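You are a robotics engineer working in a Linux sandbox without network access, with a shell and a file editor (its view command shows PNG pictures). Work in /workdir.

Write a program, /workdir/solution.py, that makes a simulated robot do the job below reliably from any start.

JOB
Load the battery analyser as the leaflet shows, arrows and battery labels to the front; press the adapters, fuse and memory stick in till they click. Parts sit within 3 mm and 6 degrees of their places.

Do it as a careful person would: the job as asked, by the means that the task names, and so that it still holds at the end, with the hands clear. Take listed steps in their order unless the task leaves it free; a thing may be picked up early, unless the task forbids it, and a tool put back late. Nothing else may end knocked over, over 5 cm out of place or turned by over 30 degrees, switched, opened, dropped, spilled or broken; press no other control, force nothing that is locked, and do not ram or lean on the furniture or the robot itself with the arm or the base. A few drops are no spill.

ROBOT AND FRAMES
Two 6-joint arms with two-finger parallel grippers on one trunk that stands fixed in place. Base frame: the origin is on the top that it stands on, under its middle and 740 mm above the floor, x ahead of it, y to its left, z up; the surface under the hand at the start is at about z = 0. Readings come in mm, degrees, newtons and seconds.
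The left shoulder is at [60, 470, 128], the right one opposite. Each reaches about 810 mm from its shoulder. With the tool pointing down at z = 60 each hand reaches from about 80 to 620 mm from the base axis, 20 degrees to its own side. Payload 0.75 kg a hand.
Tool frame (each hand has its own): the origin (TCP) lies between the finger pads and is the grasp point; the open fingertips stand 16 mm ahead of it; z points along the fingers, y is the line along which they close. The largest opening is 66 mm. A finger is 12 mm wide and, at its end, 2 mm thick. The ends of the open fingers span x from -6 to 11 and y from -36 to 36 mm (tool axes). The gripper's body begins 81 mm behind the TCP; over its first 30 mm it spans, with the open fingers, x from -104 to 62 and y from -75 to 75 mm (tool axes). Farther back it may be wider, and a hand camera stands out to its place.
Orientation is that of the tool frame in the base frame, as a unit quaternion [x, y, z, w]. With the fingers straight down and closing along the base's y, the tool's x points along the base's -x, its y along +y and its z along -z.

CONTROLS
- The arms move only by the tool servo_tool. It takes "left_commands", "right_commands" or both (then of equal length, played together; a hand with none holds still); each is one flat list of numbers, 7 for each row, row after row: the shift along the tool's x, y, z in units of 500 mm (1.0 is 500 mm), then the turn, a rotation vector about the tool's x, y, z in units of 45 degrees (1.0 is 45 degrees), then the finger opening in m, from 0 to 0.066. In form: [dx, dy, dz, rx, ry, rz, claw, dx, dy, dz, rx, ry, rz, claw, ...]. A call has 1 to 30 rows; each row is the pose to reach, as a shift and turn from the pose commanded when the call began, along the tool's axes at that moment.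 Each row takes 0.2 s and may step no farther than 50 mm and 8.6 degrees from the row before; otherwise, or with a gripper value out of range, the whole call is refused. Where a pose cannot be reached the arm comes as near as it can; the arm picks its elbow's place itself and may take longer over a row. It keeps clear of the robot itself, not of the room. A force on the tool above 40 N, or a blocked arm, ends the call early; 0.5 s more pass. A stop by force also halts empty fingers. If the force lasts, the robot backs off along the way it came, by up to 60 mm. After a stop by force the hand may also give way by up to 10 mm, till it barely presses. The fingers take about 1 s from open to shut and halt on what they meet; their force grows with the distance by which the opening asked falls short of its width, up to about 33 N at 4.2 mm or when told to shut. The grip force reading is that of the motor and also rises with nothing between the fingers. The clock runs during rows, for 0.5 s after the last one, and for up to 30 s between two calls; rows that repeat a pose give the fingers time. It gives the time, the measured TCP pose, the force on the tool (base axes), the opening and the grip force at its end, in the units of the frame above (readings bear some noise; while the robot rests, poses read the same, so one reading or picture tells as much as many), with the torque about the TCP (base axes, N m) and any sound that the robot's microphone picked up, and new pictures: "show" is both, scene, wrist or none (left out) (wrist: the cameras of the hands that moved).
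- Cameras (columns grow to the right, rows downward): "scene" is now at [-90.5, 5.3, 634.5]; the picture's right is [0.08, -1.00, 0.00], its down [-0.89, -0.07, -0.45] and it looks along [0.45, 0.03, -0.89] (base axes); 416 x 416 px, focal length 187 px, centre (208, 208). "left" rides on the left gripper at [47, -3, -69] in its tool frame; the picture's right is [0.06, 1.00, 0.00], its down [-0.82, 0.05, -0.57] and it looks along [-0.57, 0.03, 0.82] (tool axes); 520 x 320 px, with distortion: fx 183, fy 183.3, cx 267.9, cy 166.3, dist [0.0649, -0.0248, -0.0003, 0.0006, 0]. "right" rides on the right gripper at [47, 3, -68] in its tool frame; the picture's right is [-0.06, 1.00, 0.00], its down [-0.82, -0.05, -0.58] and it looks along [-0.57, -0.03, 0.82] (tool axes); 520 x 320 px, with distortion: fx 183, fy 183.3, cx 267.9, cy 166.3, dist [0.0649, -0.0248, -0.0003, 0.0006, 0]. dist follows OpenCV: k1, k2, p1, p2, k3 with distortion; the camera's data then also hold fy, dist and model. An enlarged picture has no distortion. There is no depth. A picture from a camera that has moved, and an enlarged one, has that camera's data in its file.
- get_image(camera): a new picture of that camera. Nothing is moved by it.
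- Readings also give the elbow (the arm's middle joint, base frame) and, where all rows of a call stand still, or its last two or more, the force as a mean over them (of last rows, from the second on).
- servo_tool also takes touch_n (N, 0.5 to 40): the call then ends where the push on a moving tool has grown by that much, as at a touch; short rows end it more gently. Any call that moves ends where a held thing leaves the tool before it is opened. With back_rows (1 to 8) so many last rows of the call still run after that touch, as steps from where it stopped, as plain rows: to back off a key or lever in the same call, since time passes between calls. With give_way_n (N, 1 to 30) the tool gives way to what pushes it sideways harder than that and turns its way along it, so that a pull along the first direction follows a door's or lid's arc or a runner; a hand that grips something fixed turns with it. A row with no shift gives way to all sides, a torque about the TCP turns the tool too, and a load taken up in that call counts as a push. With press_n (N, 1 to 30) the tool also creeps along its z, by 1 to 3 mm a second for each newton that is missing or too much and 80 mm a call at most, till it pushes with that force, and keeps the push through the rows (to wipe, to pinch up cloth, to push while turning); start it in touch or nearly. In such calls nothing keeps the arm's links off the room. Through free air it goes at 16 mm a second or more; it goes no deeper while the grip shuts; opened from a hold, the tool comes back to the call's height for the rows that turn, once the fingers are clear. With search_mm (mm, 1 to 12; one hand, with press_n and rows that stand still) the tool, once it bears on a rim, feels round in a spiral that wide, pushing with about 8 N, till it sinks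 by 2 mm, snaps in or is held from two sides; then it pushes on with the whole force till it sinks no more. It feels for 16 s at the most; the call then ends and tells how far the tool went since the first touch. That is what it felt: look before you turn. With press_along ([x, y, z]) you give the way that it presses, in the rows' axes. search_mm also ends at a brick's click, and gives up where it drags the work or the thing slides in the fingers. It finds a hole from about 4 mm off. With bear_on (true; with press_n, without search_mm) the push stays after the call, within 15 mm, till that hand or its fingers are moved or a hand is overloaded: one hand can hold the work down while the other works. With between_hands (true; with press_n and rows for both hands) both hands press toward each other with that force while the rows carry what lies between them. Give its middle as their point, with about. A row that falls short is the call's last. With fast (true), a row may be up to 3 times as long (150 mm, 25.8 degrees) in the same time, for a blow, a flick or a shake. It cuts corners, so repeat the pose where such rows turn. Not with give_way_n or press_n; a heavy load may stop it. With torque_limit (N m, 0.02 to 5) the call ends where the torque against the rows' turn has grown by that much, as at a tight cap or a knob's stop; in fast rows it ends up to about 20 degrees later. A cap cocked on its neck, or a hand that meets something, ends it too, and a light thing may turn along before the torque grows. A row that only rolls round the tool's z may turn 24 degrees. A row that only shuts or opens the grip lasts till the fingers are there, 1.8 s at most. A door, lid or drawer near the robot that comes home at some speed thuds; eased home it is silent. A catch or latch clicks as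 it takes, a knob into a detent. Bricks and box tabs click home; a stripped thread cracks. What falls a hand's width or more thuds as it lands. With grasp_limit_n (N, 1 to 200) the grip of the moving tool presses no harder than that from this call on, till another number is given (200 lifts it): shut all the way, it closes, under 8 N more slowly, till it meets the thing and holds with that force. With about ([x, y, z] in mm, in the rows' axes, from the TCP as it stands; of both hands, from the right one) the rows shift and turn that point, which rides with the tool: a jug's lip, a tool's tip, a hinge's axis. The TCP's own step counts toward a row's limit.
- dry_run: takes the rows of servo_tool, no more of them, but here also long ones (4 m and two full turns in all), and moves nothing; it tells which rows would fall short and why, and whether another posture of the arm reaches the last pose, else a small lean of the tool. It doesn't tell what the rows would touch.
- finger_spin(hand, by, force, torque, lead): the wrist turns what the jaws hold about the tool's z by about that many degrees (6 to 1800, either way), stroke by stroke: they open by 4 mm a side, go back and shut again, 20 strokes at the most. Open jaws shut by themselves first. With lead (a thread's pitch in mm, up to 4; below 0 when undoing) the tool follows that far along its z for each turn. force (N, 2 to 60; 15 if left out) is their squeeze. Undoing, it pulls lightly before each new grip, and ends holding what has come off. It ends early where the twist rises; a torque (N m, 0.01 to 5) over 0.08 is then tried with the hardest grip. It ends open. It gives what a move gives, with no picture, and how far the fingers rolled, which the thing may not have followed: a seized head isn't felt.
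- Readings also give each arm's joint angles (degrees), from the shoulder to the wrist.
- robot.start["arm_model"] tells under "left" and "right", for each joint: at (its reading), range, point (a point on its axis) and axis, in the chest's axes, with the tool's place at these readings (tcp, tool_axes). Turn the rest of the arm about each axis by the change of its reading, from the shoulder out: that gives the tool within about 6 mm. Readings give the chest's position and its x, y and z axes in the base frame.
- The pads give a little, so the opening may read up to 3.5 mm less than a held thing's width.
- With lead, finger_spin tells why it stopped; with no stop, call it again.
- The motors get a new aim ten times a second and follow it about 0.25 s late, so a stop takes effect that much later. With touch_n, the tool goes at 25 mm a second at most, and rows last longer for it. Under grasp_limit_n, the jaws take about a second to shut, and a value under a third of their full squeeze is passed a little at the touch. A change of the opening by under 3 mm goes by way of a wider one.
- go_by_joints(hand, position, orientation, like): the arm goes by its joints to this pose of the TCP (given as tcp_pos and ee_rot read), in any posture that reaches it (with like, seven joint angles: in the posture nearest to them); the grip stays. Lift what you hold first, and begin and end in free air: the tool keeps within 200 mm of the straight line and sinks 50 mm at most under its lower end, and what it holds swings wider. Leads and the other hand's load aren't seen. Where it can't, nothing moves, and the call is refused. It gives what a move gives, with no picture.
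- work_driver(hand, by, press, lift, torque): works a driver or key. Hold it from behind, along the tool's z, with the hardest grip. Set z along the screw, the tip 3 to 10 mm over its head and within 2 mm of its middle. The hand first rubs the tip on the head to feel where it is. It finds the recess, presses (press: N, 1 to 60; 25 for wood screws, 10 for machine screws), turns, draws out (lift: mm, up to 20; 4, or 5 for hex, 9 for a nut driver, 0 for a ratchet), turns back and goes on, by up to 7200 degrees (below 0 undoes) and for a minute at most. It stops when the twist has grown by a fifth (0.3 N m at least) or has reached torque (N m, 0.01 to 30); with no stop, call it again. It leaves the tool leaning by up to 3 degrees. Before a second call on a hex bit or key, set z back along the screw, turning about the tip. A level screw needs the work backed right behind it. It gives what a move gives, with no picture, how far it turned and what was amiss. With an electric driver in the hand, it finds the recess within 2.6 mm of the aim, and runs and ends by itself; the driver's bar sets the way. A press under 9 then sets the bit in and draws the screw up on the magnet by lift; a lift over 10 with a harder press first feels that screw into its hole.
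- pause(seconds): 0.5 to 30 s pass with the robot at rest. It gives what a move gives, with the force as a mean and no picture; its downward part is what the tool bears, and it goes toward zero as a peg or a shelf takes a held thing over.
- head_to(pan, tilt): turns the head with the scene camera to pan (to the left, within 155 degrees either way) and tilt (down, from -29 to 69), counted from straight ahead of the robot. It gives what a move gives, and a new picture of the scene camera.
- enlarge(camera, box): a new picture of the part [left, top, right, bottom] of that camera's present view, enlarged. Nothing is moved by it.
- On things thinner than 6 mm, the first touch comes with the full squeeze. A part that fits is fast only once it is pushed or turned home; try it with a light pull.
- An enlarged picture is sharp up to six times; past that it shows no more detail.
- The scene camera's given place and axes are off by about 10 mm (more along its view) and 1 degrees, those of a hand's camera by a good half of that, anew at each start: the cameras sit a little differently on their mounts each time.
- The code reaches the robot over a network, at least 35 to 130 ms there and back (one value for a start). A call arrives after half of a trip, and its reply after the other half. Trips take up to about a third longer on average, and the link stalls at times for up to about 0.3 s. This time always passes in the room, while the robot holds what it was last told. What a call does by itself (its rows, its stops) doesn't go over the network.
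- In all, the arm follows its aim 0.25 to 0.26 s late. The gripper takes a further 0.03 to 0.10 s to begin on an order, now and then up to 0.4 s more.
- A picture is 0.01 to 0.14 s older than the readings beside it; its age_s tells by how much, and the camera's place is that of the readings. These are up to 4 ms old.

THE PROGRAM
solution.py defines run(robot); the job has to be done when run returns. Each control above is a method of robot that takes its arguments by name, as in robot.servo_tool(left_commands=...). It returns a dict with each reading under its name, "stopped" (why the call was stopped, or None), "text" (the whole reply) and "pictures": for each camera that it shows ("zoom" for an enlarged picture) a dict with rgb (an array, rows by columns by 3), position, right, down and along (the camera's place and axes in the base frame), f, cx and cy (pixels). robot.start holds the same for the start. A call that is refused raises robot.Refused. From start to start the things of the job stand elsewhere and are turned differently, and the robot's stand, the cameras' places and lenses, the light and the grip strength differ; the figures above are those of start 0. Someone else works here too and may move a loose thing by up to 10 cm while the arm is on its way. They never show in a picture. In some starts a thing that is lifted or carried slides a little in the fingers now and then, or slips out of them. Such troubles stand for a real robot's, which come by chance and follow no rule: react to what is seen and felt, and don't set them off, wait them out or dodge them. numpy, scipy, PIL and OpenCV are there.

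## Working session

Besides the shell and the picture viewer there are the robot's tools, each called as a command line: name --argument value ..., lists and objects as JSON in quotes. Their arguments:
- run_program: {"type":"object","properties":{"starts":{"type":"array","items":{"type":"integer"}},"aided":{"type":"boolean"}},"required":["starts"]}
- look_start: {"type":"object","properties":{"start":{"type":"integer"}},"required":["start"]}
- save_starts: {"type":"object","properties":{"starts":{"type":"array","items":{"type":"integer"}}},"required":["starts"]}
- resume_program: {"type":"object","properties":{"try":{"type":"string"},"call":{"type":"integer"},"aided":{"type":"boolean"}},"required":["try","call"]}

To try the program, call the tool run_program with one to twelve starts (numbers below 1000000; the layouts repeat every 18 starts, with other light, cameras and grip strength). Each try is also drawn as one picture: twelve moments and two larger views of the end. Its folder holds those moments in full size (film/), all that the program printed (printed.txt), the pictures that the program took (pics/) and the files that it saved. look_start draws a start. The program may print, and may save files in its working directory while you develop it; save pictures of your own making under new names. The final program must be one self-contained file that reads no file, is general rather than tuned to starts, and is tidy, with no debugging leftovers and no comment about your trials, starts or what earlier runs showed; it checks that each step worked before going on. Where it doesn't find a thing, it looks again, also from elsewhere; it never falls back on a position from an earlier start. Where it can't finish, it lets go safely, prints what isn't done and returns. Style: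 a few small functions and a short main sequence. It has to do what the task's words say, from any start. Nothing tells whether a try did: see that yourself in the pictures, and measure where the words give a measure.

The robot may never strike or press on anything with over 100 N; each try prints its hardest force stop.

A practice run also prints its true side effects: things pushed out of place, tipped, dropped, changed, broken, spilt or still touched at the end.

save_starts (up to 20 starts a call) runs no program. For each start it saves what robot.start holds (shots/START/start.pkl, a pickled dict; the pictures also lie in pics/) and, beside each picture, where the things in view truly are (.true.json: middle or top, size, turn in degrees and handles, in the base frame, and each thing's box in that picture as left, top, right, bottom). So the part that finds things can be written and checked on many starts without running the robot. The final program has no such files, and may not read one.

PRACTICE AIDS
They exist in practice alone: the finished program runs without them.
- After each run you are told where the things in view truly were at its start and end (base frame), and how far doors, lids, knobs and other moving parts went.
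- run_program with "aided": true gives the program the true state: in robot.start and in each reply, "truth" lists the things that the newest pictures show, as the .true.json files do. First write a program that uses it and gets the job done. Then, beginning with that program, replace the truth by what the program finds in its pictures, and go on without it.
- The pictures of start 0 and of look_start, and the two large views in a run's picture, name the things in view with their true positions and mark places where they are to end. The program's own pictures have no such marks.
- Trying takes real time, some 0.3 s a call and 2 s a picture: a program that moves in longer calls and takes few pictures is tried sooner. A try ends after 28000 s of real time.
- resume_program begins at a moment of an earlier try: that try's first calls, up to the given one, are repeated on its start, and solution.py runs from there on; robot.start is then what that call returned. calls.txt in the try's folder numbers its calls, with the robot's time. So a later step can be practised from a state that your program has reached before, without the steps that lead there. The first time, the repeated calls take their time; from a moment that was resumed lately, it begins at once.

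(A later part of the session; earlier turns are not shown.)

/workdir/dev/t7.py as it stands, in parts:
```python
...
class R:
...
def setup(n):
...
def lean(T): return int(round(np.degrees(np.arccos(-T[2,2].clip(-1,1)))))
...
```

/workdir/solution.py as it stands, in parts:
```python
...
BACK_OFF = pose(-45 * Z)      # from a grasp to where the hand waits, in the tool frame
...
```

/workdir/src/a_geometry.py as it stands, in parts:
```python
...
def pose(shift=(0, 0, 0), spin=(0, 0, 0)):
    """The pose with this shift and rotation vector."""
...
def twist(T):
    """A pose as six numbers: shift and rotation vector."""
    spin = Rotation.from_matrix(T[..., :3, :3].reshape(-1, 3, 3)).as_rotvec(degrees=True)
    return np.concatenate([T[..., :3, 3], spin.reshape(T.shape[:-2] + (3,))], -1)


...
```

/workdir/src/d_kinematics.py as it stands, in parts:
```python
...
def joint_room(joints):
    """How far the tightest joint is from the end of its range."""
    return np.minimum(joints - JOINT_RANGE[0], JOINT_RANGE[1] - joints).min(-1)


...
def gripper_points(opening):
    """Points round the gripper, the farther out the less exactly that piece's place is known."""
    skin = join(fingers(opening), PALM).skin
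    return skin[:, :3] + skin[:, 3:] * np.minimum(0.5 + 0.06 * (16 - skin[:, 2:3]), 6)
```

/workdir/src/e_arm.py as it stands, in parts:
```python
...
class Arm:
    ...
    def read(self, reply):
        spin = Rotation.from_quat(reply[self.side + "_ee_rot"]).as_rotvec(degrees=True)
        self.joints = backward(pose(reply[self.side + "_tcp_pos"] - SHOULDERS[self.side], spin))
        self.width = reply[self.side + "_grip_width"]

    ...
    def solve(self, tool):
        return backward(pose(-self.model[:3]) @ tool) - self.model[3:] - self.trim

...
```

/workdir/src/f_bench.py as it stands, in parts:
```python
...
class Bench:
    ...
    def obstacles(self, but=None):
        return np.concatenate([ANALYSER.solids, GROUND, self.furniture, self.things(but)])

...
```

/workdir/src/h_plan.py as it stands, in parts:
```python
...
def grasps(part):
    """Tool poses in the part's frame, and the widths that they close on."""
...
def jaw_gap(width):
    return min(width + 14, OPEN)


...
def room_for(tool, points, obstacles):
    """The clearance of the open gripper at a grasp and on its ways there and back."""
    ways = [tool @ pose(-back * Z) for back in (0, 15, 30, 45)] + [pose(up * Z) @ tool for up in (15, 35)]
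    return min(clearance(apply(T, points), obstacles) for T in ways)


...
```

```bash
cd /workdir && cat > /tmp/a.py <<'EOF'
__name__='x'; exec(open('/workdir/dev/t7.py').read())
b=setup(13); p=b.parts[8]
for q in b.parts[:8]: q.pose=q.goal.pose
tools,widths=grasps(p); obs=b.obstacles(but=p); print(twist(p.pose))
for g,w in zip(tools,widths):
    T=p.pose@g
    if lean(T)<=60 and lean(T)%10==0:
        out=[]
        for arm in b.arms:
            q=arm.solve(np.stack([T,T@BACK_OFF,LIFT@T])); out.append((joint_room(q).round().tolist(),q[0].round().tolist()))
        if max(out[0][0][0],out[1][0][0])>-15: print(w,T[:3,2].round(2),T[:3,0].round(2),'gap %.0f'%room_for(T,gripper_points(jaw_gap(w)),obs),out[0][0],out[1])
print([ (j['range']) for j in R(0).start['arm_model']['left']['joints']] if 'joints' in R(0).start['arm_model']['left'] else R(0).start['arm_model']['left'])
EOF
python3 /tmp/a.py
```

```text
[117. -67.   8.   0.   0.  36.]
9.0 [ 0.45 -0.62 -0.64] [ 0.38 -0.52  0.77] gap -26 [-12.0, -12.0, -8.0] ([-15.0, -15.0, -15.0], [61.0, 76.0, 11.0, -48.0, 111.0, -76.0])
9.0 [ 0.45 -0.62 -0.64] [-0.38  0.52 -0.77] gap -25 [-11.0, -11.0, -7.0] ([-15.0, -15.0, -15.0], [61.0, 76.0, 11.0, -48.0, 111.0, 104.0])
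9.0 [ 0.38 -0.52 -0.77] [ 0.45 -0.62  0.64] gap -24 [4.0, 5.0, 3.0] ([-15.0, -15.0, -15.0], [59.0, 74.0, 11.0, -39.0, 108.0, -75.0])
9.0 [ 0.38 -0.52 -0.77] [-0.45  0.62 -0.64] gap -14 [6.0, 6.0, 10.0] ([-15.0, -15.0, -15.0], [58.0, 73.0, 11.0, -39.0, 108.0, 104.0])
9.0 [ 0.29 -0.4  -0.87] [ 0.51 -0.7   0.5 ] gap -11 [-1.0, -1.0, -2.0] ([-15.0, -15.0, -15.0], [56.0, 72.0, 11.0, -29.0, 106.0, -76.0])
9.0 [ 0.29 -0.4  -0.87] [-0.51  0.7  -0.5 ] gap -7 [21.0, 25.0, 23.0] ([-15.0, -15.0, -15.0], [56.0, 71.0, 11.0, -29.0, 106.0, 104.0])
9.0 [ 0.2  -0.28 -0.94] [ 0.55 -0.76  0.34] gap -6 [-4.0, -3.0, -4.0] ([-15.0, -15.0, -15.0], [54.0, 70.0, 11.0, -20.0, 104.0, -76.0])
9.0 [ 0.2  -0.28 -0.94] [-0.55  0.76 -0.34] gap -2 [12.0, 19.0, 10.0] ([-15.0, -15.0, -15.0], [53.0, 70.0, 11.0, -20.0, 104.0, 103.0])
28.6 [ 0.7   0.51 -0.5 ] [-0.4  -0.29 -0.87] gap -26 [-15.0, -15.0, -15.0] ([-11.0, -11.0, -5.0], [52.0, 35.0, 98.0, -131.0, 18.0, 140.0])
28.6 [ 0.7   0.51 -0.5 ] [0.4  0.29 0.87] gap -29 [-15.0, -15.0, -15.0] ([-13.0, -14.0, -4.0], [52.0, 35.0, 99.0, -133.0, 19.0, -37.0])
28.6 [ 0.62  0.45 -0.64] [-0.52 -0.38 -0.77] gap -25 [-15.0, -15.0, -15.0] ([-8.0, -7.0, -5.0], [51.0, 35.0, 91.0, -66.0, 12.0, 75.0])
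28.6 [ 0.62  0.45 -0.64] [0.52 0.38 0.77] gap -26 [-15.0, -15.0, -15.0] ([-8.0, -7.0, -6.0], [51.0, 35.0, 93.0, -72.0, 12.0, -98.0])
28.6 [ 0.52  0.38 -0.77] [-0.62 -0.45 -0.64] gap -16 [-15.0, -15.0, -15.0] ([4.0, 5.0, 8.0], [50.0, 36.0, 83.0, -23.0, 24.0, 32.0])
28.6 [ 0.52  0.38 -0.77] [0.62 0.45 0.64] gap -24 [-15.0, -15.0, -15.0] ([3.0, 4.0, 7.0], [50.0, 36.0, 84.0, -24.0, 23.0, -146.0])
28.6 [ 0.4   0.29 -0.87] [-0.7  -0.51 -0.5 ] gap -11 [-15.0, -15.0, -15.0] ([20.0, 22.0, 25.0], [49.0, 40.0, 71.0, -10.0, 40.0, 19.0])
28.6 [ 0.4   0.29 -0.87] [0.7  0.51 0.5 ] gap -15 [-15.0, -15.0, -15.0] ([10.0, 10.0, 9.0], [49.0, 39.0, 74.0, -11.0, 38.0, -160.0])
28.6 [ 0.28  0.2  -0.94] [-0.76 -0.55 -0.34] gap -5 [-15.0, -15.0, -15.0] ([20.0, 25.0, 21.0], [48.0, 46.0, 56.0, -5.0, 58.0, 14.0])
28.6 [ 0.28  0.2  -0.94] [0.76 0.55 0.34] gap -8 [-15.0, -15.0, -15.0] ([5.0, 5.0, 4.0], [49.0, 45.0, 59.0, -5.0, 56.0, -165.0])
28.6 [ 0.14  0.1  -0.98] [-0.8  -0.58 -0.17] gap -7 [-15.0, -15.0, -15.0] ([5.0, 2.0, -7.0], [48.0, 59.0, 31.0, -2.0, 81.0, 12.0])
28.6 [ 0.14  0.1  -0.98] [0.8  0.58 0.17] gap -3 [-15.0, -15.0, -15.0] ([2.0, 2.0, 2.0], [48.0, 56.0, 37.0, -2.0, 77.0, -168.0])
{'at': [62.6, 31.87, 0.0, 40.94, 0.02, 108.2, 62.29], 'range': [[-175.0, 175.0], [-104.0, 70.0], [0.0, 0.0], [2.0, 178.0], [-175.0, 175.0], [-105.0, 126.0], [-175.0, 175.0]], 'point': [[60.0, 470.0, -48.0], [60.0, 470.0, 0.0], [60.0, 470.0, 0.0], [156.2, 284.5, 223.4], [244.1, 114.9, 282.5], [288.1, 30.0, 312.1], [287.2, 31.7, 207.3]], 'axis': [[0.0, 0.0, -1.0], [0.8878, 0.4602, 0.0], [0.0, 0.0, 0.0], [0.8878, 0.4602, 0.0], [-0.4396, 0.8481, -0.2956], [0.8879, 0.4601, -0.0003], [0.0083, -0.0155, 0.9998]], 'slides': [False, False, False, False, False, False, False], 'tcp': [286.5, 33.1, 112.3], 'tool_axes': [[-1.0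, 0.0047, 0.0076], [0.0048, 0.9999, 0.0155], [-0.0075, 0.0155, -0.9999]]}
```

```bash
cd /workdir && ls -la . src dev && wc -l src/*.py && cat src/a_geometry.py src/b_things.py
```

```text
.:
total 84
drwxr-xr-x  9 agent agent  4096 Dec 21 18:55 .
drwxr-xr-x 22 root  root   4096 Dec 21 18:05 ..
drwxr-xr-x  2 agent agent  4096 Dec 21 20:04 dev
drwxr-xr-x  2 agent agent  4096 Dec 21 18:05 pics
drwxr-xr-x 34 agent agent  4096 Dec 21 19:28 runs
drwxr-xr-x 20 agent agent  4096 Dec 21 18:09 shots
-rw-r--r--  1 agent agent 45185 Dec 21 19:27 solution.py
drwxr-xr-x  2 agent agent  4096 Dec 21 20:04 src
drwxr-xr-x  3 agent agent  4096 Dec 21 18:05 start0
drwxr-xr-x  2 agent agent  4096 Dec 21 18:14 view

dev:
total 143904
drwxr-xr-x 2 agent agent      4096 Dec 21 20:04 .
drwxr-xr-x 9 agent agent      4096 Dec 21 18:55 ..
-rw-r--r-- 1 agent agent       992 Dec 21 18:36 G.pkl
-rw-r--r-- 1 agent agent      3281 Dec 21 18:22 base.py
-rw-r--r-- 1 agent agent 147126303 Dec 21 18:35 cal1.pkl
-rw-r--r-- 1 agent agent      2561 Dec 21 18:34 cal1.py
-rw-r--r-- 1 agent agent      2771 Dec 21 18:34 cal2.py
-rw-r--r-- 1 agent agent    120379 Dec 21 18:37 cal3.pkl
-rw-r--r-- 1 agent agent       726 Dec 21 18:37 cal3.py
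-rw-r--r-- 1 agent agent      1942 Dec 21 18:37 cal4.py
-rw-r--r-- 1 agent agent      3644 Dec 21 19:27 dbg.py
-rw-r--r-- 1 agent agent      1264 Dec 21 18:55 lib.py
-rw-r--r-- 1 agent agent       792 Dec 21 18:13 mont.py
-rw-r--r-- 1 agent agent       775 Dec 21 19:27 run_data.py
-rw-r--r-- 1 agent agent      1070 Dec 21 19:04 run_exp1.py
-rw-r--r-- 1 agent agent      1503 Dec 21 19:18 run_exp2.py
-rw-r--r-- 1 agent agent       818 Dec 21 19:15 show.py
-rw-r--r-- 1 agent agent       749 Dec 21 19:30 surv.py
-rw-r--r-- 1 agent agent      2680 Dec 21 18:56 t1.py
-rw-r--r-- 1 agent agent      1844 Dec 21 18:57 t2.py
-rw-r--r-- 1 agent agent       613 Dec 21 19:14 t3.py
-rw-r--r-- 1 agent agent      1286 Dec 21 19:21 t4.py
-rw-r--r-- 1 agent agent      1888 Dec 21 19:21 t5.py
-rw-r--r-- 1 agent agent      1649 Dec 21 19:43 t6.py
-rw-r--r-- 1 agent agent      1675 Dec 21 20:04 t7.py
-rw-r--r-- 1 agent agent      8861 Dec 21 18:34 vis.py

src:
total 80
drwxr-xr-x 2 agent agent  4096 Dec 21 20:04 .
drwxr-xr-x 9 agent agent  4096 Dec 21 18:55 ..
-rw-r--r-- 1 agent agent  6637 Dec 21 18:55 a_geometry.py
-rw-r--r-- 1 agent agent  5309 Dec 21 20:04 b_things.py
-rw-r--r-- 1 agent agent 12145 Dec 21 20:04 c_vision.py
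-rw-r--r-- 1 agent agent  4060 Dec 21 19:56 d_kinematics.py
-rw-r--r-- 1 agent agent  5194 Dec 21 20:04 e_arm.py
-rw-r--r-- 1 agent agent  7093 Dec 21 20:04 f_bench.py
-rw-r--r-- 1 agent agent  5037 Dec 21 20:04 g_locate.py
-rw-r--r-- 1 agent agent  7103 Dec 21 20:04 h_plan.py
-rw-r--r-- 1 agent agent  7130 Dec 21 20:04 i_handling.py
  155 src/a_geometry.py
   95 src/b_things.py
  232 src/c_vision.py
   77 src/d_kinematics.py
  111 src/e_arm.py
  134 src/f_bench.py
  101 src/g_locate.py
  141 src/h_plan.py
  179 src/i_handling.py
 1225 total
"""Loads the battery analyser: adapters, batteries, fuse and memory stick, in the leaflet's order.

Lengths are in mm, angles in degrees, poses are 4x4 matrices (often stacked). The world frame lies on
the table under the middle of the analyser, x toward its back, y toward bay 1. Every camera is placed
in it by fitting the analyser's outline to its picture, so the job does not rest on the arms' readings.
"""
import itertools
from collections import namedtuple

import cv2
import numpy as np
from numpy.linalg import inv, norm
from scipy.optimize import least_squares
from scipy.spatial.transform import Rotation


class Setback(Exception):
    """A step did not work; the part is looked for again and tried anew."""


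# ---------------------------------------------------------------- poses

X, Y, Z = np.eye(3)


def pose(shift=(0, 0, 0), spin=(0, 0, 0)):
    """The pose with this shift and rotation vector."""
    shift, spin = np.broadcast_arrays(np.asarray(shift, float), np.asarray(spin, float))
    T = np.zeros(shift.shape[:-1] + (4, 4))
    turns = Rotation.from_rotvec(np.radians(spin.reshape(-1, 3))).as_matrix()
    T[..., :3, :3], T[..., :3, 3], T[..., 3, 3] = turns.reshape(shift.shape + (3,)), shift, 1
    return T


def turn(axis, degrees):
    return pose(spin=np.multiply.outer(degrees, axis))


def twist(T):
    """A pose as six numbers: shift and rotation vector."""
    spin = Rotation.from_matrix(T[..., :3, :3].reshape(-1, 3, 3)).as_rotvec(degrees=True)
    return np.concatenate([T[..., :3, 3], spin.reshape(T.shape[:-2] + (3,))], -1)


def about(pivot, twists):
    """The motions that these twists are in the pivot's frame."""
    return pivot @ pose(twists[..., :3], twists[..., 3:]) @ inv(pivot)


def apply(T, points):
    moved = np.asarray(points, float) @ np.swapaxes(T[..., :3, :3], -1, -2)
    return moved + (T[..., None, :3, 3] if np.ndim(points) > 1 else T[..., :3, 3])


def unit(v):
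    return v / np.maximum(norm(v, axis=-1, keepdims=True), 1e-9)


def grid(*axes):
    """All combinations of the given values, one to a row."""
    return np.stack(np.meshgrid(*axes, indexing="ij"), -1).reshape(-1, len(axes)).astype(float)


def span(reach, step):
    return np.arange(-reach, reach + step / 2, step)


# ---------------------------------------------------------------- shapes

DARK, LIGHT, ANY = 1, -1, 0      # how a thing shows against what lies round it
EDGE = np.dtype([("point", float, 3), ("along", float, 3), ("face", float, 3), ("other", float, 3),
                 ("radius", float), ("shade", float), ("length", float), ("printed", bool), ("crease", bool)])
# solids: six planes each; skin: points and normals on the faces; edges: samples of what a camera sees
Shape = namedtuple("Shape", "solids skin edges")


def join(*shapes):
    return Shape(*(np.concatenate(field) for field in zip(*shapes)))


def moved(T, shape):
    edges = shape.edges.copy()
    edges["point"] = apply(T, edges["point"])
    for name in ("along", "face", "other"):
        edges[name] = edges[name] @ T[:3, :3].T
    skin = np.c_[apply(T, shape.skin[:, :3]), shape.skin[:, 3:] @ T[:3, :3].T]
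    return Shape(shape.solids @ inv(T), skin, edges)


def edge(a, b, face, other, shade, radius=0.0, printed=False, crease=False):
    length = norm(b - a) - 2 * radius - 1.0
    count = int(np.clip(length / 3.0, 3, 24)) if length > 0.5 else 0
    along = unit(b - a)
    return np.array([((a + b) / 2 + along * length * ((i + 0.5) / count - 0.5), along, face, other, radius, shade,
                      length / count, printed, crease) for i in range(count)], EDGE)


def wedge(z0, foot, z1, top, shade=None, radius=0.0, standing=False, crease=False, gap=8.0):
    """A solid between two level rectangles (x0, x1, y0, y1); with a shade its edges are looked for."""
    corners = np.array([[[(r[i], r[2 + j], z) for r, z in ((foot, z0), (top, z1))] for j in (0, 1)]
                        for i in (0, 1)], float)
    planes, skin, edges = {}, [], [np.zeros(0, EDGE)]
    for axis, side in itertools.product(range(3), (0, 1)):
        (a, b), (c, d) = corners.take(side, axis)
        normal = unit(np.cross(d - a, c - b))
        normal *= np.sign(normal[axis]) * (2 * side - 1)
        planes[axis, side] = np.r_[normal, -normal @ a]
        counts = [int(max(norm(e), norm(f)) / gap) + 2 for e, f in ((b - a, d - c), (c - a, d - b))]
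        s, t = grid(*(np.linspace(0, 1, min(n, 24)) for n in counts)).T[:, :, None]
        points = (a + (b - a) * s) * (1 - t) + (c + (d - c) * s) * t
        skin.append(np.c_[points, np.tile(normal, (len(points), 1))])
    for one, two in itertools.combinations(planes, 2):
        if shade is not None and one[0] != two[0]:
            a, b = corners.take(two[1], two[0]).take(one[1], one[0])
            rounding = 0.0 if standing and two == (2, 0) else radius
            edges.append(edge(a, b, planes[one][:3], planes[two][:3], shade, rounding, crease=crease))
    return Shape(np.array([list(planes.values())]), np.vstack(skin), np.concatenate(edges))


def rectangle(x, y, depth, width):
    return x - depth / 2, x + depth / 2, y - width / 2, y + width / 2


def box(x, y, depth, width, z0, z1, shade=None, radius=0.0, **options):
    outline = rectangle(x, y, depth, width)
    return wedge(z0, outline, z1, outline, shade, radius, **options)


def print_on_top(corners, z, shade):
    """A flat figure that faces up; its corners run anticlockwise."""
    points = np.c_[corners, np.full(len(corners), z)]
    edges = [edge(a, b, Z, unit(np.cross(b - a, Z)), shade, printed=True)
             for a, b in zip(points, np.roll(points, -1, 0))]
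    return Shape(np.zeros((0, 6, 4)), np.zeros((0, 6)), np.concatenate(edges))


def patch(x, y, depth, width, z, shade):
    x0, x1, y0, y1 = rectangle(x, y, depth, width)
    return print_on_top([(x0, y0), (x1, y0), (x1, y1), (x0, y1)], z, shade)


def clearance(points, solids):
    """The least distance of the points from the solids, below zero inside one."""
    heights = points @ solids[:, :, :3].reshape(-1, 3).T + solids[:, :, 3].ravel()
    return heights.reshape(points.shape[:-1] + (-1, 6)).max(-1).min((-1, -2))


def hidden(points, eye, solids):
    """Which of the points a solid hides from the eye."""
    here = np.einsum("pk,snk->psn", points, solids[:, :, :3]) + solids[:, :, 3] + 0.5
    drop = here - (solids[:, :, :3] @ eye + solids[:, :, 3] + 0.5)
    crossing = here / np.where(np.abs(drop) < 1e-9, 1e-9, drop)
    enter = np.where(drop > -1e-9, crossing, 0).max(-1)
    leave = np.where(drop > -1e-9, 1, crossing).min(-1)
    return (np.maximum(enter, 0) < np.minimum(leave, 1)).any(-1)


# ---------------------------------------------------------------- the things of the job

BOARD_TOP, BODY_TOP = 8.0, 60.0
BAYS = [(-22.0, y) for y in (112.5, 37.5, -37.5, -112.5)]
FUSE_SOCKET, LOG_SOCKET = (48.0, -85.0), (48.0, -135.0)
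FUSE_HOLDER, STICK_HOLDER = (75.0, -320.0), (75.0, -235.0)
# colour: width, height, holder
BATTERIES = {"white": (39, 56, (0, -235)), "black": (50, 66, (-75, -320)),
             "green": (34, 53, (0, -320)), "orange": (44, 61, (-75, -235))}


def socket(place, depth, width, z0, z1):
    return box(*place, depth, width, z0, z1, DARK, 2.6, standing=True)


ANALYSER = join(
    box(0, 0, 150, 330, BOARD_TOP, BODY_TOP),
    patch(46, 0, 39, 105.7, BODY_TOP, DARK), patch(46, 0, 31.7, 98, BODY_TOP, LIGHT),
    *(socket(bay, 48.1, 66.1, BODY_TOP, 69.8) for bay in BAYS),
    socket(FUSE_SOCKET, 14, 30, BODY_TOP, 70), socket(LOG_SOCKET, 14, 22, BODY_TOP, 72),
    socket(FUSE_HOLDER, 16.3, 32.2, BOARD_TOP, 18), socket(STICK_HOLDER, 16.3, 24.1, BOARD_TOP, 20),
    *(socket(holder, 18.2, width + 10.2, BOARD_TOP, 25) for width, _, holder in BATTERIES.values()))
GROUND = join(box(0, 0, 240, 740, -50, BOARD_TOP), box(0, 0, 3000, 3000, -50, 0)).solids
WALLS = join(box(490, 0, 200, 2000, 0, 900), box(0, 830, 1000, 400, 0, 260), box(0, -830, 1000, 400, 0, 260))
TABLE = np.stack(np.meshgrid(np.arange(-405, 378, 3.0), span(588, 3), BOARD_TOP), -1)[:, :, 0]
NOTHING = np.zeros((0, 6, 4))
LEAFLET = wedge(0, (0, 193, -210, 210), 265, (94, 99, -210, 210), ANY)
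BAY_FLOOR, SLOT_FLOOR, ADAPTER_TOP = 60.0, 72.0, 88.0
GREY, WHITE = 135.0, (205, 205, 205)      # colours are given in a light where the board shows this grey
STEEL = np.array([0.95, 1.0, 1.05])
BOARD_SPOTS = grid(span(105, 15), span(350, 20), [BOARD_TOP])

# pose: where the part is to stand; depth: how far its foot goes in there; clicks: whether it latches
Seat = namedtuple("Seat", "pose depth clicks")


class Part:
    """A loose thing. Its frame lies in the middle of its foot and is the world's when the part is in place."""

    def __init__(self, name, colour, size, radius, goal, holder=None, plug=None, marks=(), reversible=False):
        self.name, self.colour, self.size = name, np.array(colour) / GREY, np.array(size, float)
        self.goal, self.holder, self.reversible = goal, holder, reversible
        self.middle = pose(Z * size[2] / 2)
        self.body = box(0, 0, *size[:2], plug[2] if plug else 0, size[2], ANY, radius, crease=radius < 2, gap=3.5)
        metal = [box(0, 0, *plug[:2], 0, plug[2], ANY, 0.7, gap=3.5)] if plug else []
        self.shape = join(self.body, *metal, *(mark for mark, _ in marks))
        self.paint = np.vstack([paint(self.body.skin, self.colour, marks), *(paint(m.skin, STEEL, ()) for m in metal)])
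        self.pose = None      # where it stands; None while it is carried or lost
        self.done = False
        self.setbacks = 0


def paint(skin, colour, marks):
    """Rows of point, normal and colour on a body's faces, clear of their borders."""
    inward = np.clip(skin[:, :3].mean(0) - skin[:, :3], -1.5, 1.5) * (np.abs(skin[:, 3:]) < 0.5)
    rows = np.c_[skin[:, :3] + inward, skin[:, 3:], np.tile(colour, (len(skin), 1))]
    for mark, ink in marks:
        e = mark.edges
        inside = (((rows[:, None, :3] - e["point"]) * e["other"]).sum(-1) < 0).all(1)
        rows[inside & (skin[:, 3:] @ e["face"][0] > 0.5), 6:] = np.array(ink) / GREY
    return rows


def seat(place, floor, mouth, clicks=False):
    return Seat(pose((*place, floor)), mouth - floor, clicks)


def adapter(name, colour, bay, kind):
    arrow = print_on_top([(-6.5, -7.2), (-6.5, 7.2), (-18.3, 0)], 28, LIGHT)
    slot = patch(0, 0, 6.6, BATTERIES[kind][0] + 0.6, 26.6, DARK)
    return Part(name + " adapter", colour, (40, 58, 28), 1.1, seat(BAYS[bay - 1], BAY_FLOOR, 70, True),
                marks=[(slot, np.multiply(colour, 0.35)), (arrow, WHITE), (arrow, WHITE)])


def battery(kind, colour, bay, ink):
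    width, height, holder = BATTERIES[kind]
    band = patch(0.88 * height, 0, 0.195 * height, width - 2, 3, LIGHT if ink is WHITE else DARK)
    barcode = patch(0.187 * height, 0, 0.14 * height, 0.56 * width, 3, LIGHT)
    return Part(kind + " battery", colour, (6, width, height), 0.7, seat(BAYS[bay - 1], SLOT_FLOOR, ADAPTER_TOP),
                seat(holder, BOARD_TOP, 25),
                marks=[(moved(turn(Y, -90), band), ink), (moved(turn(Y, -90), barcode), (150, 150, 150))])


def leaflet_steps():
    """The parts, in the order in which the leaflet puts them in."""
    return [adapter("blue", (48, 85, 162), 1, "white"), adapter("red", (170, 52, 48), 2, "black"),
            adapter("yellow", (200, 165, 42), 3, "green"), adapter("grey", (120, 125, 131), 4, "orange"),
            battery("white", WHITE, 1, (70, 85, 130)), battery("black", (52, 53, 56), 2, WHITE),
            battery("green", (72, 145, 92), 3, WHITE), battery("orange", (190, 102, 48), 4, (75, 55, 45)),
            Part("blade fuse", (195, 95, 150), (9, 28.6, 28), 1.0, seat(FUSE_SOCKET, BODY_TOP, 70, True),
                 seat(FUSE_HOLDER, BOARD_TOP, 18), plug=(6, 22, 10), reversible=True),
            Part("memory stick", (108, 70, 160), (9, 18, 52), 2.3, seat(LOG_SOCKET, BODY_TOP, 72, True),
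                 seat(STICK_HOLDER, BOARD_TOP, 20), plug=(4.5, 12, 12))]
```

```bash
cd /workdir && cat src/c_vision.py src/d_kinematics.py
```

```text
# ---------------------------------------------------------------- fitting shapes to pictures

Outline = namedtuple("Outline", "points along out shade weight")
# quality: the share of the outline that lies on edges; extent: how much outline shows
Fit = namedtuple("Fit", "pose quality extent info")


class View:
    """A picture and the pose of its camera."""

    def __init__(self, picture, camera, grey=GREY):
        self.camera = camera
        self.grey = grey      # how the board shows in this picture's light
        self.image = cv2.GaussianBlur(picture["rgb"].astype(np.float32), (0, 0), 0.8)
        self.size = np.array(self.image.shape[1::-1])
        self.focal = np.array([picture["f"], picture.get("fy", picture["f"])])
        self.centre = np.array([picture["cx"], picture["cy"]]) - 0.5
        self.lens = picture.get("dist", (0, 0, 0, 0, 0))

    @property
    def eye(self):
        return self.camera[:3, 3]

    def project(self, points):
        local = apply(inv(self.camera), points)
        xy = np.clip(local[..., :2] / np.maximum(local[..., 2:], 1e-3), -1.8, 1.8)
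        r2 = np.minimum((xy ** 2).sum(-1, keepdims=True), 3.0)
        k1, k2, p1, p2, _ = self.lens
        skew = 2 * xy * (xy @ [p2, p1])[..., None] + r2 * [p2, p1]
        return (xy * (1 + k1 * r2 + k2 * r2 * r2) + skew) * self.focal + self.centre

    def pixels_per_mm(self, point):
        return self.focal[0] / norm(point - self.eye, axis=-1)

    def shows(self, points, solids):
        pixels = self.project(points)
        shown = ((pixels > 3) & (pixels < self.size - 4)).all(-1) & ((points - self.eye) @ self.camera[:3, 2] > 10)
        shown[shown] = ~hidden(points[shown], self.eye, solids)
        return shown

    def slopes(self, blur):
        """The slopes of the log brightness per channel, across and down, in units of the blur."""
        smooth = cv2.GaussianBlur(np.log(self.image + 15), (0, 0), blur)
        return [slope * blur for slope in np.gradient(smooth, axis=(1, 0))]

    def balance(self, solids):
        """Takes the light from the board, if enough of it shows."""
        spots = BOARD_SPOTS[self.shows(BOARD_SPOTS, solids)]
        if len(spots) > 12:
            self.grey = np.median(sample(self.image, self.project(spots)[None])[0], axis=0)

    def colours(self, points):
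        """The colours at rows of points, as multiples of the board's."""
        return sample(self.image, self.project(points)) / self.grey


def sample(image, pixels):
    pixels = pixels.astype(np.float32)
    return cv2.remap(image, pixels[..., 0], pixels[..., 1], cv2.INTER_LINEAR, borderMode=cv2.BORDER_REPLICATE)


def read_camera(picture):
    camera = pose(picture["position"])
    camera[:3, :3] = Rotation.from_matrix(np.c_[picture["right"], picture["down"], picture["along"]]).as_matrix()
    return camera


def outline(view, shape, others):
    """The edge samples of a shape, given in the world frame, that the view should show."""
    e = shape.edges
    sight = unit(view.eye - e["point"])
    first, second = (sight * e["face"]).sum(1), (sight * e["other"]).sum(1)
    crease = e["crease"] & (first > 0.1) & (second > 0.1)
    keep = np.where(e["printed"], first > 0.2, crease | (first * second < 0))
    probes = e["point"] + 1.5 * e["face"] * e["printed"][:, None]
    keep[keep] = view.shows(probes[keep], np.concatenate([shape.solids, others]))
    e, sight, crease = e[keep], sight[keep], crease[keep]
    corner = np.where(e["printed"][:, None], e["other"], e["face"] + e["other"])
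    across = np.cross(e["along"], sight)
    out = unit(across) * np.sign((across * corner).sum(1))[:, None]
    points = e["point"] + e["radius"][:, None] * (np.where(crease[:, None], unit(corner), out) - corner)
    weight = np.minimum(e["length"] * norm(across, axis=1) * view.pixels_per_mm(points) / 4, 1.5)
    return Outline(points, e["along"], out, np.where(crease, ANY, e["shade"]), weight * np.where(crease, 0.4, 1))


def image_lines(view, line, motion):
    """Pixels, tangents and outward normals of an outline after a motion."""
    pixels, ahead, outside = (view.project(apply(motion, line.points + 0.1 * d)) for d in (0, line.along, line.out))
    tangent = unit(ahead - pixels)
    normal = tangent[:, ::-1] * [1, -1]
    return pixels, tangent, normal * np.sign(((outside - pixels) * normal).sum(1))[:, None]


def contrast(steps, shade):
    """How strong colour steps are in the sense that the shade asks for."""
    return np.where(shade == ANY, np.sqrt((steps ** 2).mean(-1)), steps.mean(-1) * shade)


def match(view, line, motion, reach):
    """For each sample: pixels to the likeliest edge within reach, trust in it, and pixels per mm of motion."""
    pixels, tangent, normal = image_lines(view, line, motion)
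    offsets = span(reach + 2, 1)
    across = pixels[:, None] + offsets[:, None] * normal[:, None]
    profile = np.mean([sample(view.image, across + d * tangent[:, None]) for d in (-1.5, 0, 1.5)], 0)
    step = np.maximum(contrast(profile[:, 2:] - profile[:, :-2], line.shade[:, None]), 0)
    before, here, after = step[:, :-2], step[:, 1:-1], step[:, 2:]
    strength = here / (profile[:, 2:-2].mean(-1) + 15) * ((here >= before) & (here > after) & (here > 2))
    best = np.arange(len(pixels)), (np.sqrt(strength) * np.exp(-0.5 * (offsets[2:-2] / reach) ** 2)).argmax(1)
    bend = np.minimum(before[best] - 2 * here[best] + after[best], -1e-6)
    offset = offsets[2:-2][best[1]] + np.clip(0.5 * (before[best] - after[best]) / bend, -0.5, 0.5)
    points = apply(motion, line.points)
    rates = np.stack([((view.project(points + 0.1 * axis) - pixels) * normal).sum(1) / 0.1 for axis in (X, Y, Z)], 1)
    return offset, np.minimum(strength[best] / 0.15, 1) * line.weight, rates, points


def fit(views, shape, T, pivot, sigma, others, start=np.zeros(6), reaches=(8, 5, 3, 2, 2)):
    """Refines the pose T of a shape on the views' edges. Sigma is its doubt, in the pivot's frame."""
    prior, total = np.diag(1 / np.asarray(sigma, float) ** 2), np.array(start, float)
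    for n, reach in enumerate(reaches):
        if n % 2 == 0:
            drawn = about(pivot, total)
            lines = [(view, outline(view, moved(drawn @ T, shape), others)) for view in views]
            lines = [(view, line) for view, line in lines if len(line.points) > 3]
            if not lines:
                return Fit(T, 0.0, 0.0, prior)
        motion = about(pivot, total) @ inv(drawn)
        offset, trust, rates, points = map(np.concatenate, zip(*(match(*each, motion, reach) for each in lines)))
        rates = rates @ pivot[:3, :3]
        J = np.c_[rates, np.radians(np.cross(apply(inv(pivot), points) - total[:3], rates))]
        change = np.zeros(6)
        for scale in reach / np.array([1, 2, 3, 4, 4]):
            weights = trust / (1 + ((offset - J @ change) / scale) ** 2) ** 2 / (2 * scale) ** 2
            info = J.T @ (J * weights[:, None]) + prior
            change = np.linalg.solve(info, J.T @ (weights * offset) - prior @ total)
        spin = twist(pose(spin=change[3:]) @ pose(spin=total[3:]))[3:]
        total = np.r_[total[:3] + change[:3], spin]
    agreed = (trust * np.exp(-0.5 * (offset - J @ change) ** 2)).sum()
    extent = sum(line.weight.sum() for _, line in lines)
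    return Fit(about(pivot, total) @ T, agreed / (extent + 2), extent, info)


def edge_scores(view, slopes, line, motions, most=150):
    """How well an outline lies on the picture's edges after each of the motions."""
    if len(line.points) < 4:
        return np.zeros(len(motions))
    line = Outline(*(field[::len(line.points) // most + 1] for field in line))
    normal = image_lines(view, line, pose())[2].astype(np.float32)
    pixels = view.project(apply(motions, line.points))
    steps = sample(slopes[0], pixels) * normal[:, :1] + sample(slopes[1], pixels) * normal[:, 1:]
    return np.clip(contrast(steps, line.shade) / 0.12, -0.3, 1) @ line.weight / line.weight.sum()


def best_apart(scores, places, gap, count):
    """The indices of the highest scores whose places lie at least a gap apart."""
    scores, chosen = scores.copy(), []
    while len(chosen) < count and np.isfinite(scores.max()):
        chosen.append(scores.argmax())
        scores[norm(places - places[chosen[-1]], axis=1) < gap] = -np.inf
    return chosen


def search(views, shape, T, pivot, sigma, others, twists, blur):
    """Tries all these twists of the pose T and refines the best few."""
    scores = sum(edge_scores(view, view.slopes(blur), outline(view, moved(T, shape), others), about(pivot, twists))
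                 for view in views)
    starts = [np.zeros(6)] + [twists[i] for i in best_apart(scores, twists / sigma, 0.8, 3)]
    return max((fit(views, shape, T, pivot, sigma, others, start) for start in starts), key=lambda f: f.quality)


def likeness(colours, colour, upward=1.0, doubt=0.3):
    """How well colours could be this one, on faces that are turned up by so much."""
    light = np.maximum((colours * colour).sum(-1) / (colour * colour).sum(-1), 0.01)
    tint = norm(colours - light[..., None] * colour, axis=-1) / (norm(colours, axis=-1) + 0.15)
    return np.exp(-0.5 * ((tint / 0.1) ** 2 + (np.log(light / (0.68 + 0.3 * upward)) / doubt) ** 2))


def colour_scores(view, part, T, others, motions):
    """How much a part's colour shows on its faces, and how much just outside it, after each of the motions."""
    points, normals, colours = np.hsplit(part.paint, 3)
    points, normals = apply(T, points), normals @ T[:3, :3].T
    facing = (unit(view.eye - points) * normals).sum(1)
    shown = np.flatnonzero(facing > 0.1)
    shown = shown[::len(shown) // (400 if len(motions) == 1 else 70) + 1]
    shown = shown[view.shows(points[shown], np.concatenate([others, part.shape.solids @ inv(T)]))]
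    body = moved(T, part.body)
    body.edges["crease"] = False
    rim = outline(view, body, np.concatenate([others, part.shape.solids[1:] @ inv(T)]))
    if len(shown) < 3 or len(rim.points) < 3:
        return np.zeros((2, len(motions)))
    outer = rim.points + rim.out * (0.5 + 2 / view.pixels_per_mm(rim.points))[:, None]
    inside = likeness(view.colours(apply(motions, points[shown])), colours[shown], normals[shown, 2])
    outside = likeness(view.colours(apply(motions, outer)), part.colour, 0.5)
    return inside @ facing[shown] / facing[shown].sum(), outside.mean(1)


class Sighting:
    """Fits one part, by outline and colour, to some views."""

    def __init__(self, part, views, others):
        self.part, self.views, self.others = part, views, others
        self.slopes = [view.slopes(1.5) for view in views]

    def colours(self, T, motions):
        return np.mean([colour_scores(view, self.part, T, self.others, motions) for view in self.views], 0)

    def rough(self, T, motions):
        shape, (inner, outer) = moved(T, self.part.shape), self.colours(T, motions)
        edges = [edge_scores(view, slopes, outline(view, shape, self.others), motions)
                 for view, slopes in zip(self.views, self.slopes)]
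        return np.mean(edges, 0) + 0.5 * (inner - outer)

    def best(self, guesses, sigma, twists, pivot=None):
        """The best fit from rough poses, twisted about the pivot or their middles; its quality counts colour."""
        starts = []
        for T in guesses:
            centre = pose((T @ self.part.middle)[:3, 3]) if pivot is None else pivot
            scores = self.rough(T, about(centre, twists))
            chosen = best_apart(scores, twists / np.abs(twists).max(0).clip(1), 0.3, 3 if len(guesses) == 1 else 1)
            starts += [(scores[i], T, centre, twists[i]) for i in chosen]
        starts.sort(key=lambda start: -start[0])
        fits = []
        for _, T, centre, start in starts[:12]:
            found = fit(self.views, self.part.shape, T, centre, sigma, self.others, start, (5, 4, 3, 2, 2))
            inner, outer = self.colours(found.pose, pose()[None])[:, 0]
            fits.append(found._replace(quality=found.quality * (0.45 + 0.7 * inner) * (1 - 0.15 * outer)))
        return max(fits, key=evidence)


def evidence(found):
    return (found.quality - 0.3) * found.extent


# ---------------------------------------------------------------- the arms' build

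SHOULDERS = {"left": np.array([60.0, 470.0, 128.0]), "right": np.array([60.0, -470.0, 128.0])}
UPPER_ARM, FOREARM, HAND = np.array([59.6, 0.0, 300.0]), 300.0, 199.7
JOINT_RANGE = np.array([(-120, 120), (-100, 66), (26, 170), (-120, 120), (20, 122), (-170, 170)]).T
FRICTION = np.array([0.13, 0.17, 0.13, 0.16, 0.18, 0.2])      # by how much an unloaded joint stays behind its aim
FRICTION_GAIN = np.array([0, 0.10, 0.09, 0, 0.08, 0])         # how that grows with 100 mm of lever
SAG = np.array([0, 0.24, 0.11, 0, 0.09, 0])                   # how a joint gives for 100 mm of lever
RUN_UP = np.array([0.5, 1.5, 1.0, 0.6, 0.8, 0.6])             # a move that surely takes up the friction
OPEN = 66.0
PINCH = pose((3.5, 0, 12))     # where the fingers press, in the tool frame
DOWN = turn(Y, 180)


def forward(joints):
    """The tool's pose, seen from the shoulder."""
    q = np.moveaxis(joints, -1, 0)
    return (turn(Z, q[0]) @ turn(Y, q[1]) @ pose(UPPER_ARM) @ turn(Y, q[2] - 90) @ pose(FOREARM * X)
            @ turn(X, q[3]) @ turn(Y, q[4]) @ turn(X, q[5]) @ turn(Y, 90) @ pose(HAND * Z))


def backward(T):
    """The joint angles for a tool pose; beyond reach they fall outside JOINT_RANGE."""
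    def angle(a, b, opposite):
        return np.degrees(np.arccos(np.clip((a * a + b * b - opposite ** 2) / (2 * a * b), -1, 1)))

    def bearing(y, x):
        return np.degrees(np.arctan2(y, x))

    x, y, z = np.moveaxis(apply(T, -HAND * Z), -1, 0)
    upper, reach, kink = norm(UPPER_ARM), np.sqrt(x * x + y * y + z * z), bearing(UPPER_ARM[0], UPPER_ARM[2])
    waist = bearing(y, x)
    shoulder = bearing(np.hypot(x, y), z) - angle(upper, reach, FOREARM) - kink
    elbow = 180 - angle(upper, FOREARM, reach) + kink
    M = turn(Y, 90 - shoulder - elbow) @ turn(Z, -waist) @ T @ turn(Y, -90)
    return np.stack([waist, shoulder, elbow, bearing(M[..., 1, 0], -M[..., 2, 0]),
                     bearing(np.hypot(M[..., 1, 0], M[..., 2, 0]), M[..., 0, 0]),
                     bearing(M[..., 0, 1], M[..., 0, 2])], -1)


def aim_for(joints, sense):
    """The tool pose to command so that the soft joints, turning in this sense, come to rest at these angles."""
    upper, lower = np.radians(joints[..., 1]), np.radians(joints[..., 1] + joints[..., 2] - 90)
    elbow = UPPER_ARM[0] * np.cos(upper) + UPPER_ARM[2] * np.sin(upper)
    wrist = elbow + FOREARM * np.cos(lower)
    weight = norm(apply(forward(joints), -110 * Z)[..., :2], axis=-1)
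    levers = np.stack([weight - joint for joint in (0, 0, elbow, 0, wrist, 0)], -1) / 100
    return forward(joints - SAG * levers + sense * (FRICTION + FRICTION_GAIN * np.abs(levers)))


def joint_room(joints):
    """How far the tightest joint is from the end of its range."""
    return np.minimum(joints - JOINT_RANGE[0], JOINT_RANGE[1] - joints).min(-1)


FINGER = join(wedge(-19.5, (-13.8, 16, 3.5, 17.6), 16, (-1, 9, 0, 1.55), DARK, gap=5.0),
              wedge(-45, (-30, 26, 5, 27), -19.5, (-15, 17, 2.8, 18.4)),
              wedge(-73, (-24, 20, 4, 28), -45, (-30, 26, 4, 28)))
PALM = join(box(-2, 0, 44, 150, -97, -73), box(-13, 0, 50, 44, -200, -73, gap=12.0),
            box(-86, 0, 48, 48, -137, -96), box(41, 0, 42, 18, -86, -68))
# the head's pole and the arms' feet, in the base frame
STAND = join(wedge(0, rectangle(0, 0, 56, 50), 550, rectangle(-185, 0, 56, 50)), box(0, 0, 100, 100, 0, 14),
             *(box(x, y, depth, width, 0, height) for y in (470, -470) for x, depth, width, height in (
                 (60, 190, 190, 10), (60, 120, 120, 85), (60, 70, 70, 170), (-70, 135, 105, 65))))


def fingers(opening):
    finger = moved(pose(Y * opening / 2), FINGER)
    return join(finger, moved(np.diag([1.0, -1, 1, 1]), finger))


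def gripper_points(opening):
    """Points round the gripper, the farther out the less exactly that piece's place is known."""
    skin = join(fingers(opening), PALM).skin
    return skin[:, :3] + skin[:, 3:] * np.minimum(0.5 + 0.06 * (16 - skin[:, 2:3]), 6)
```

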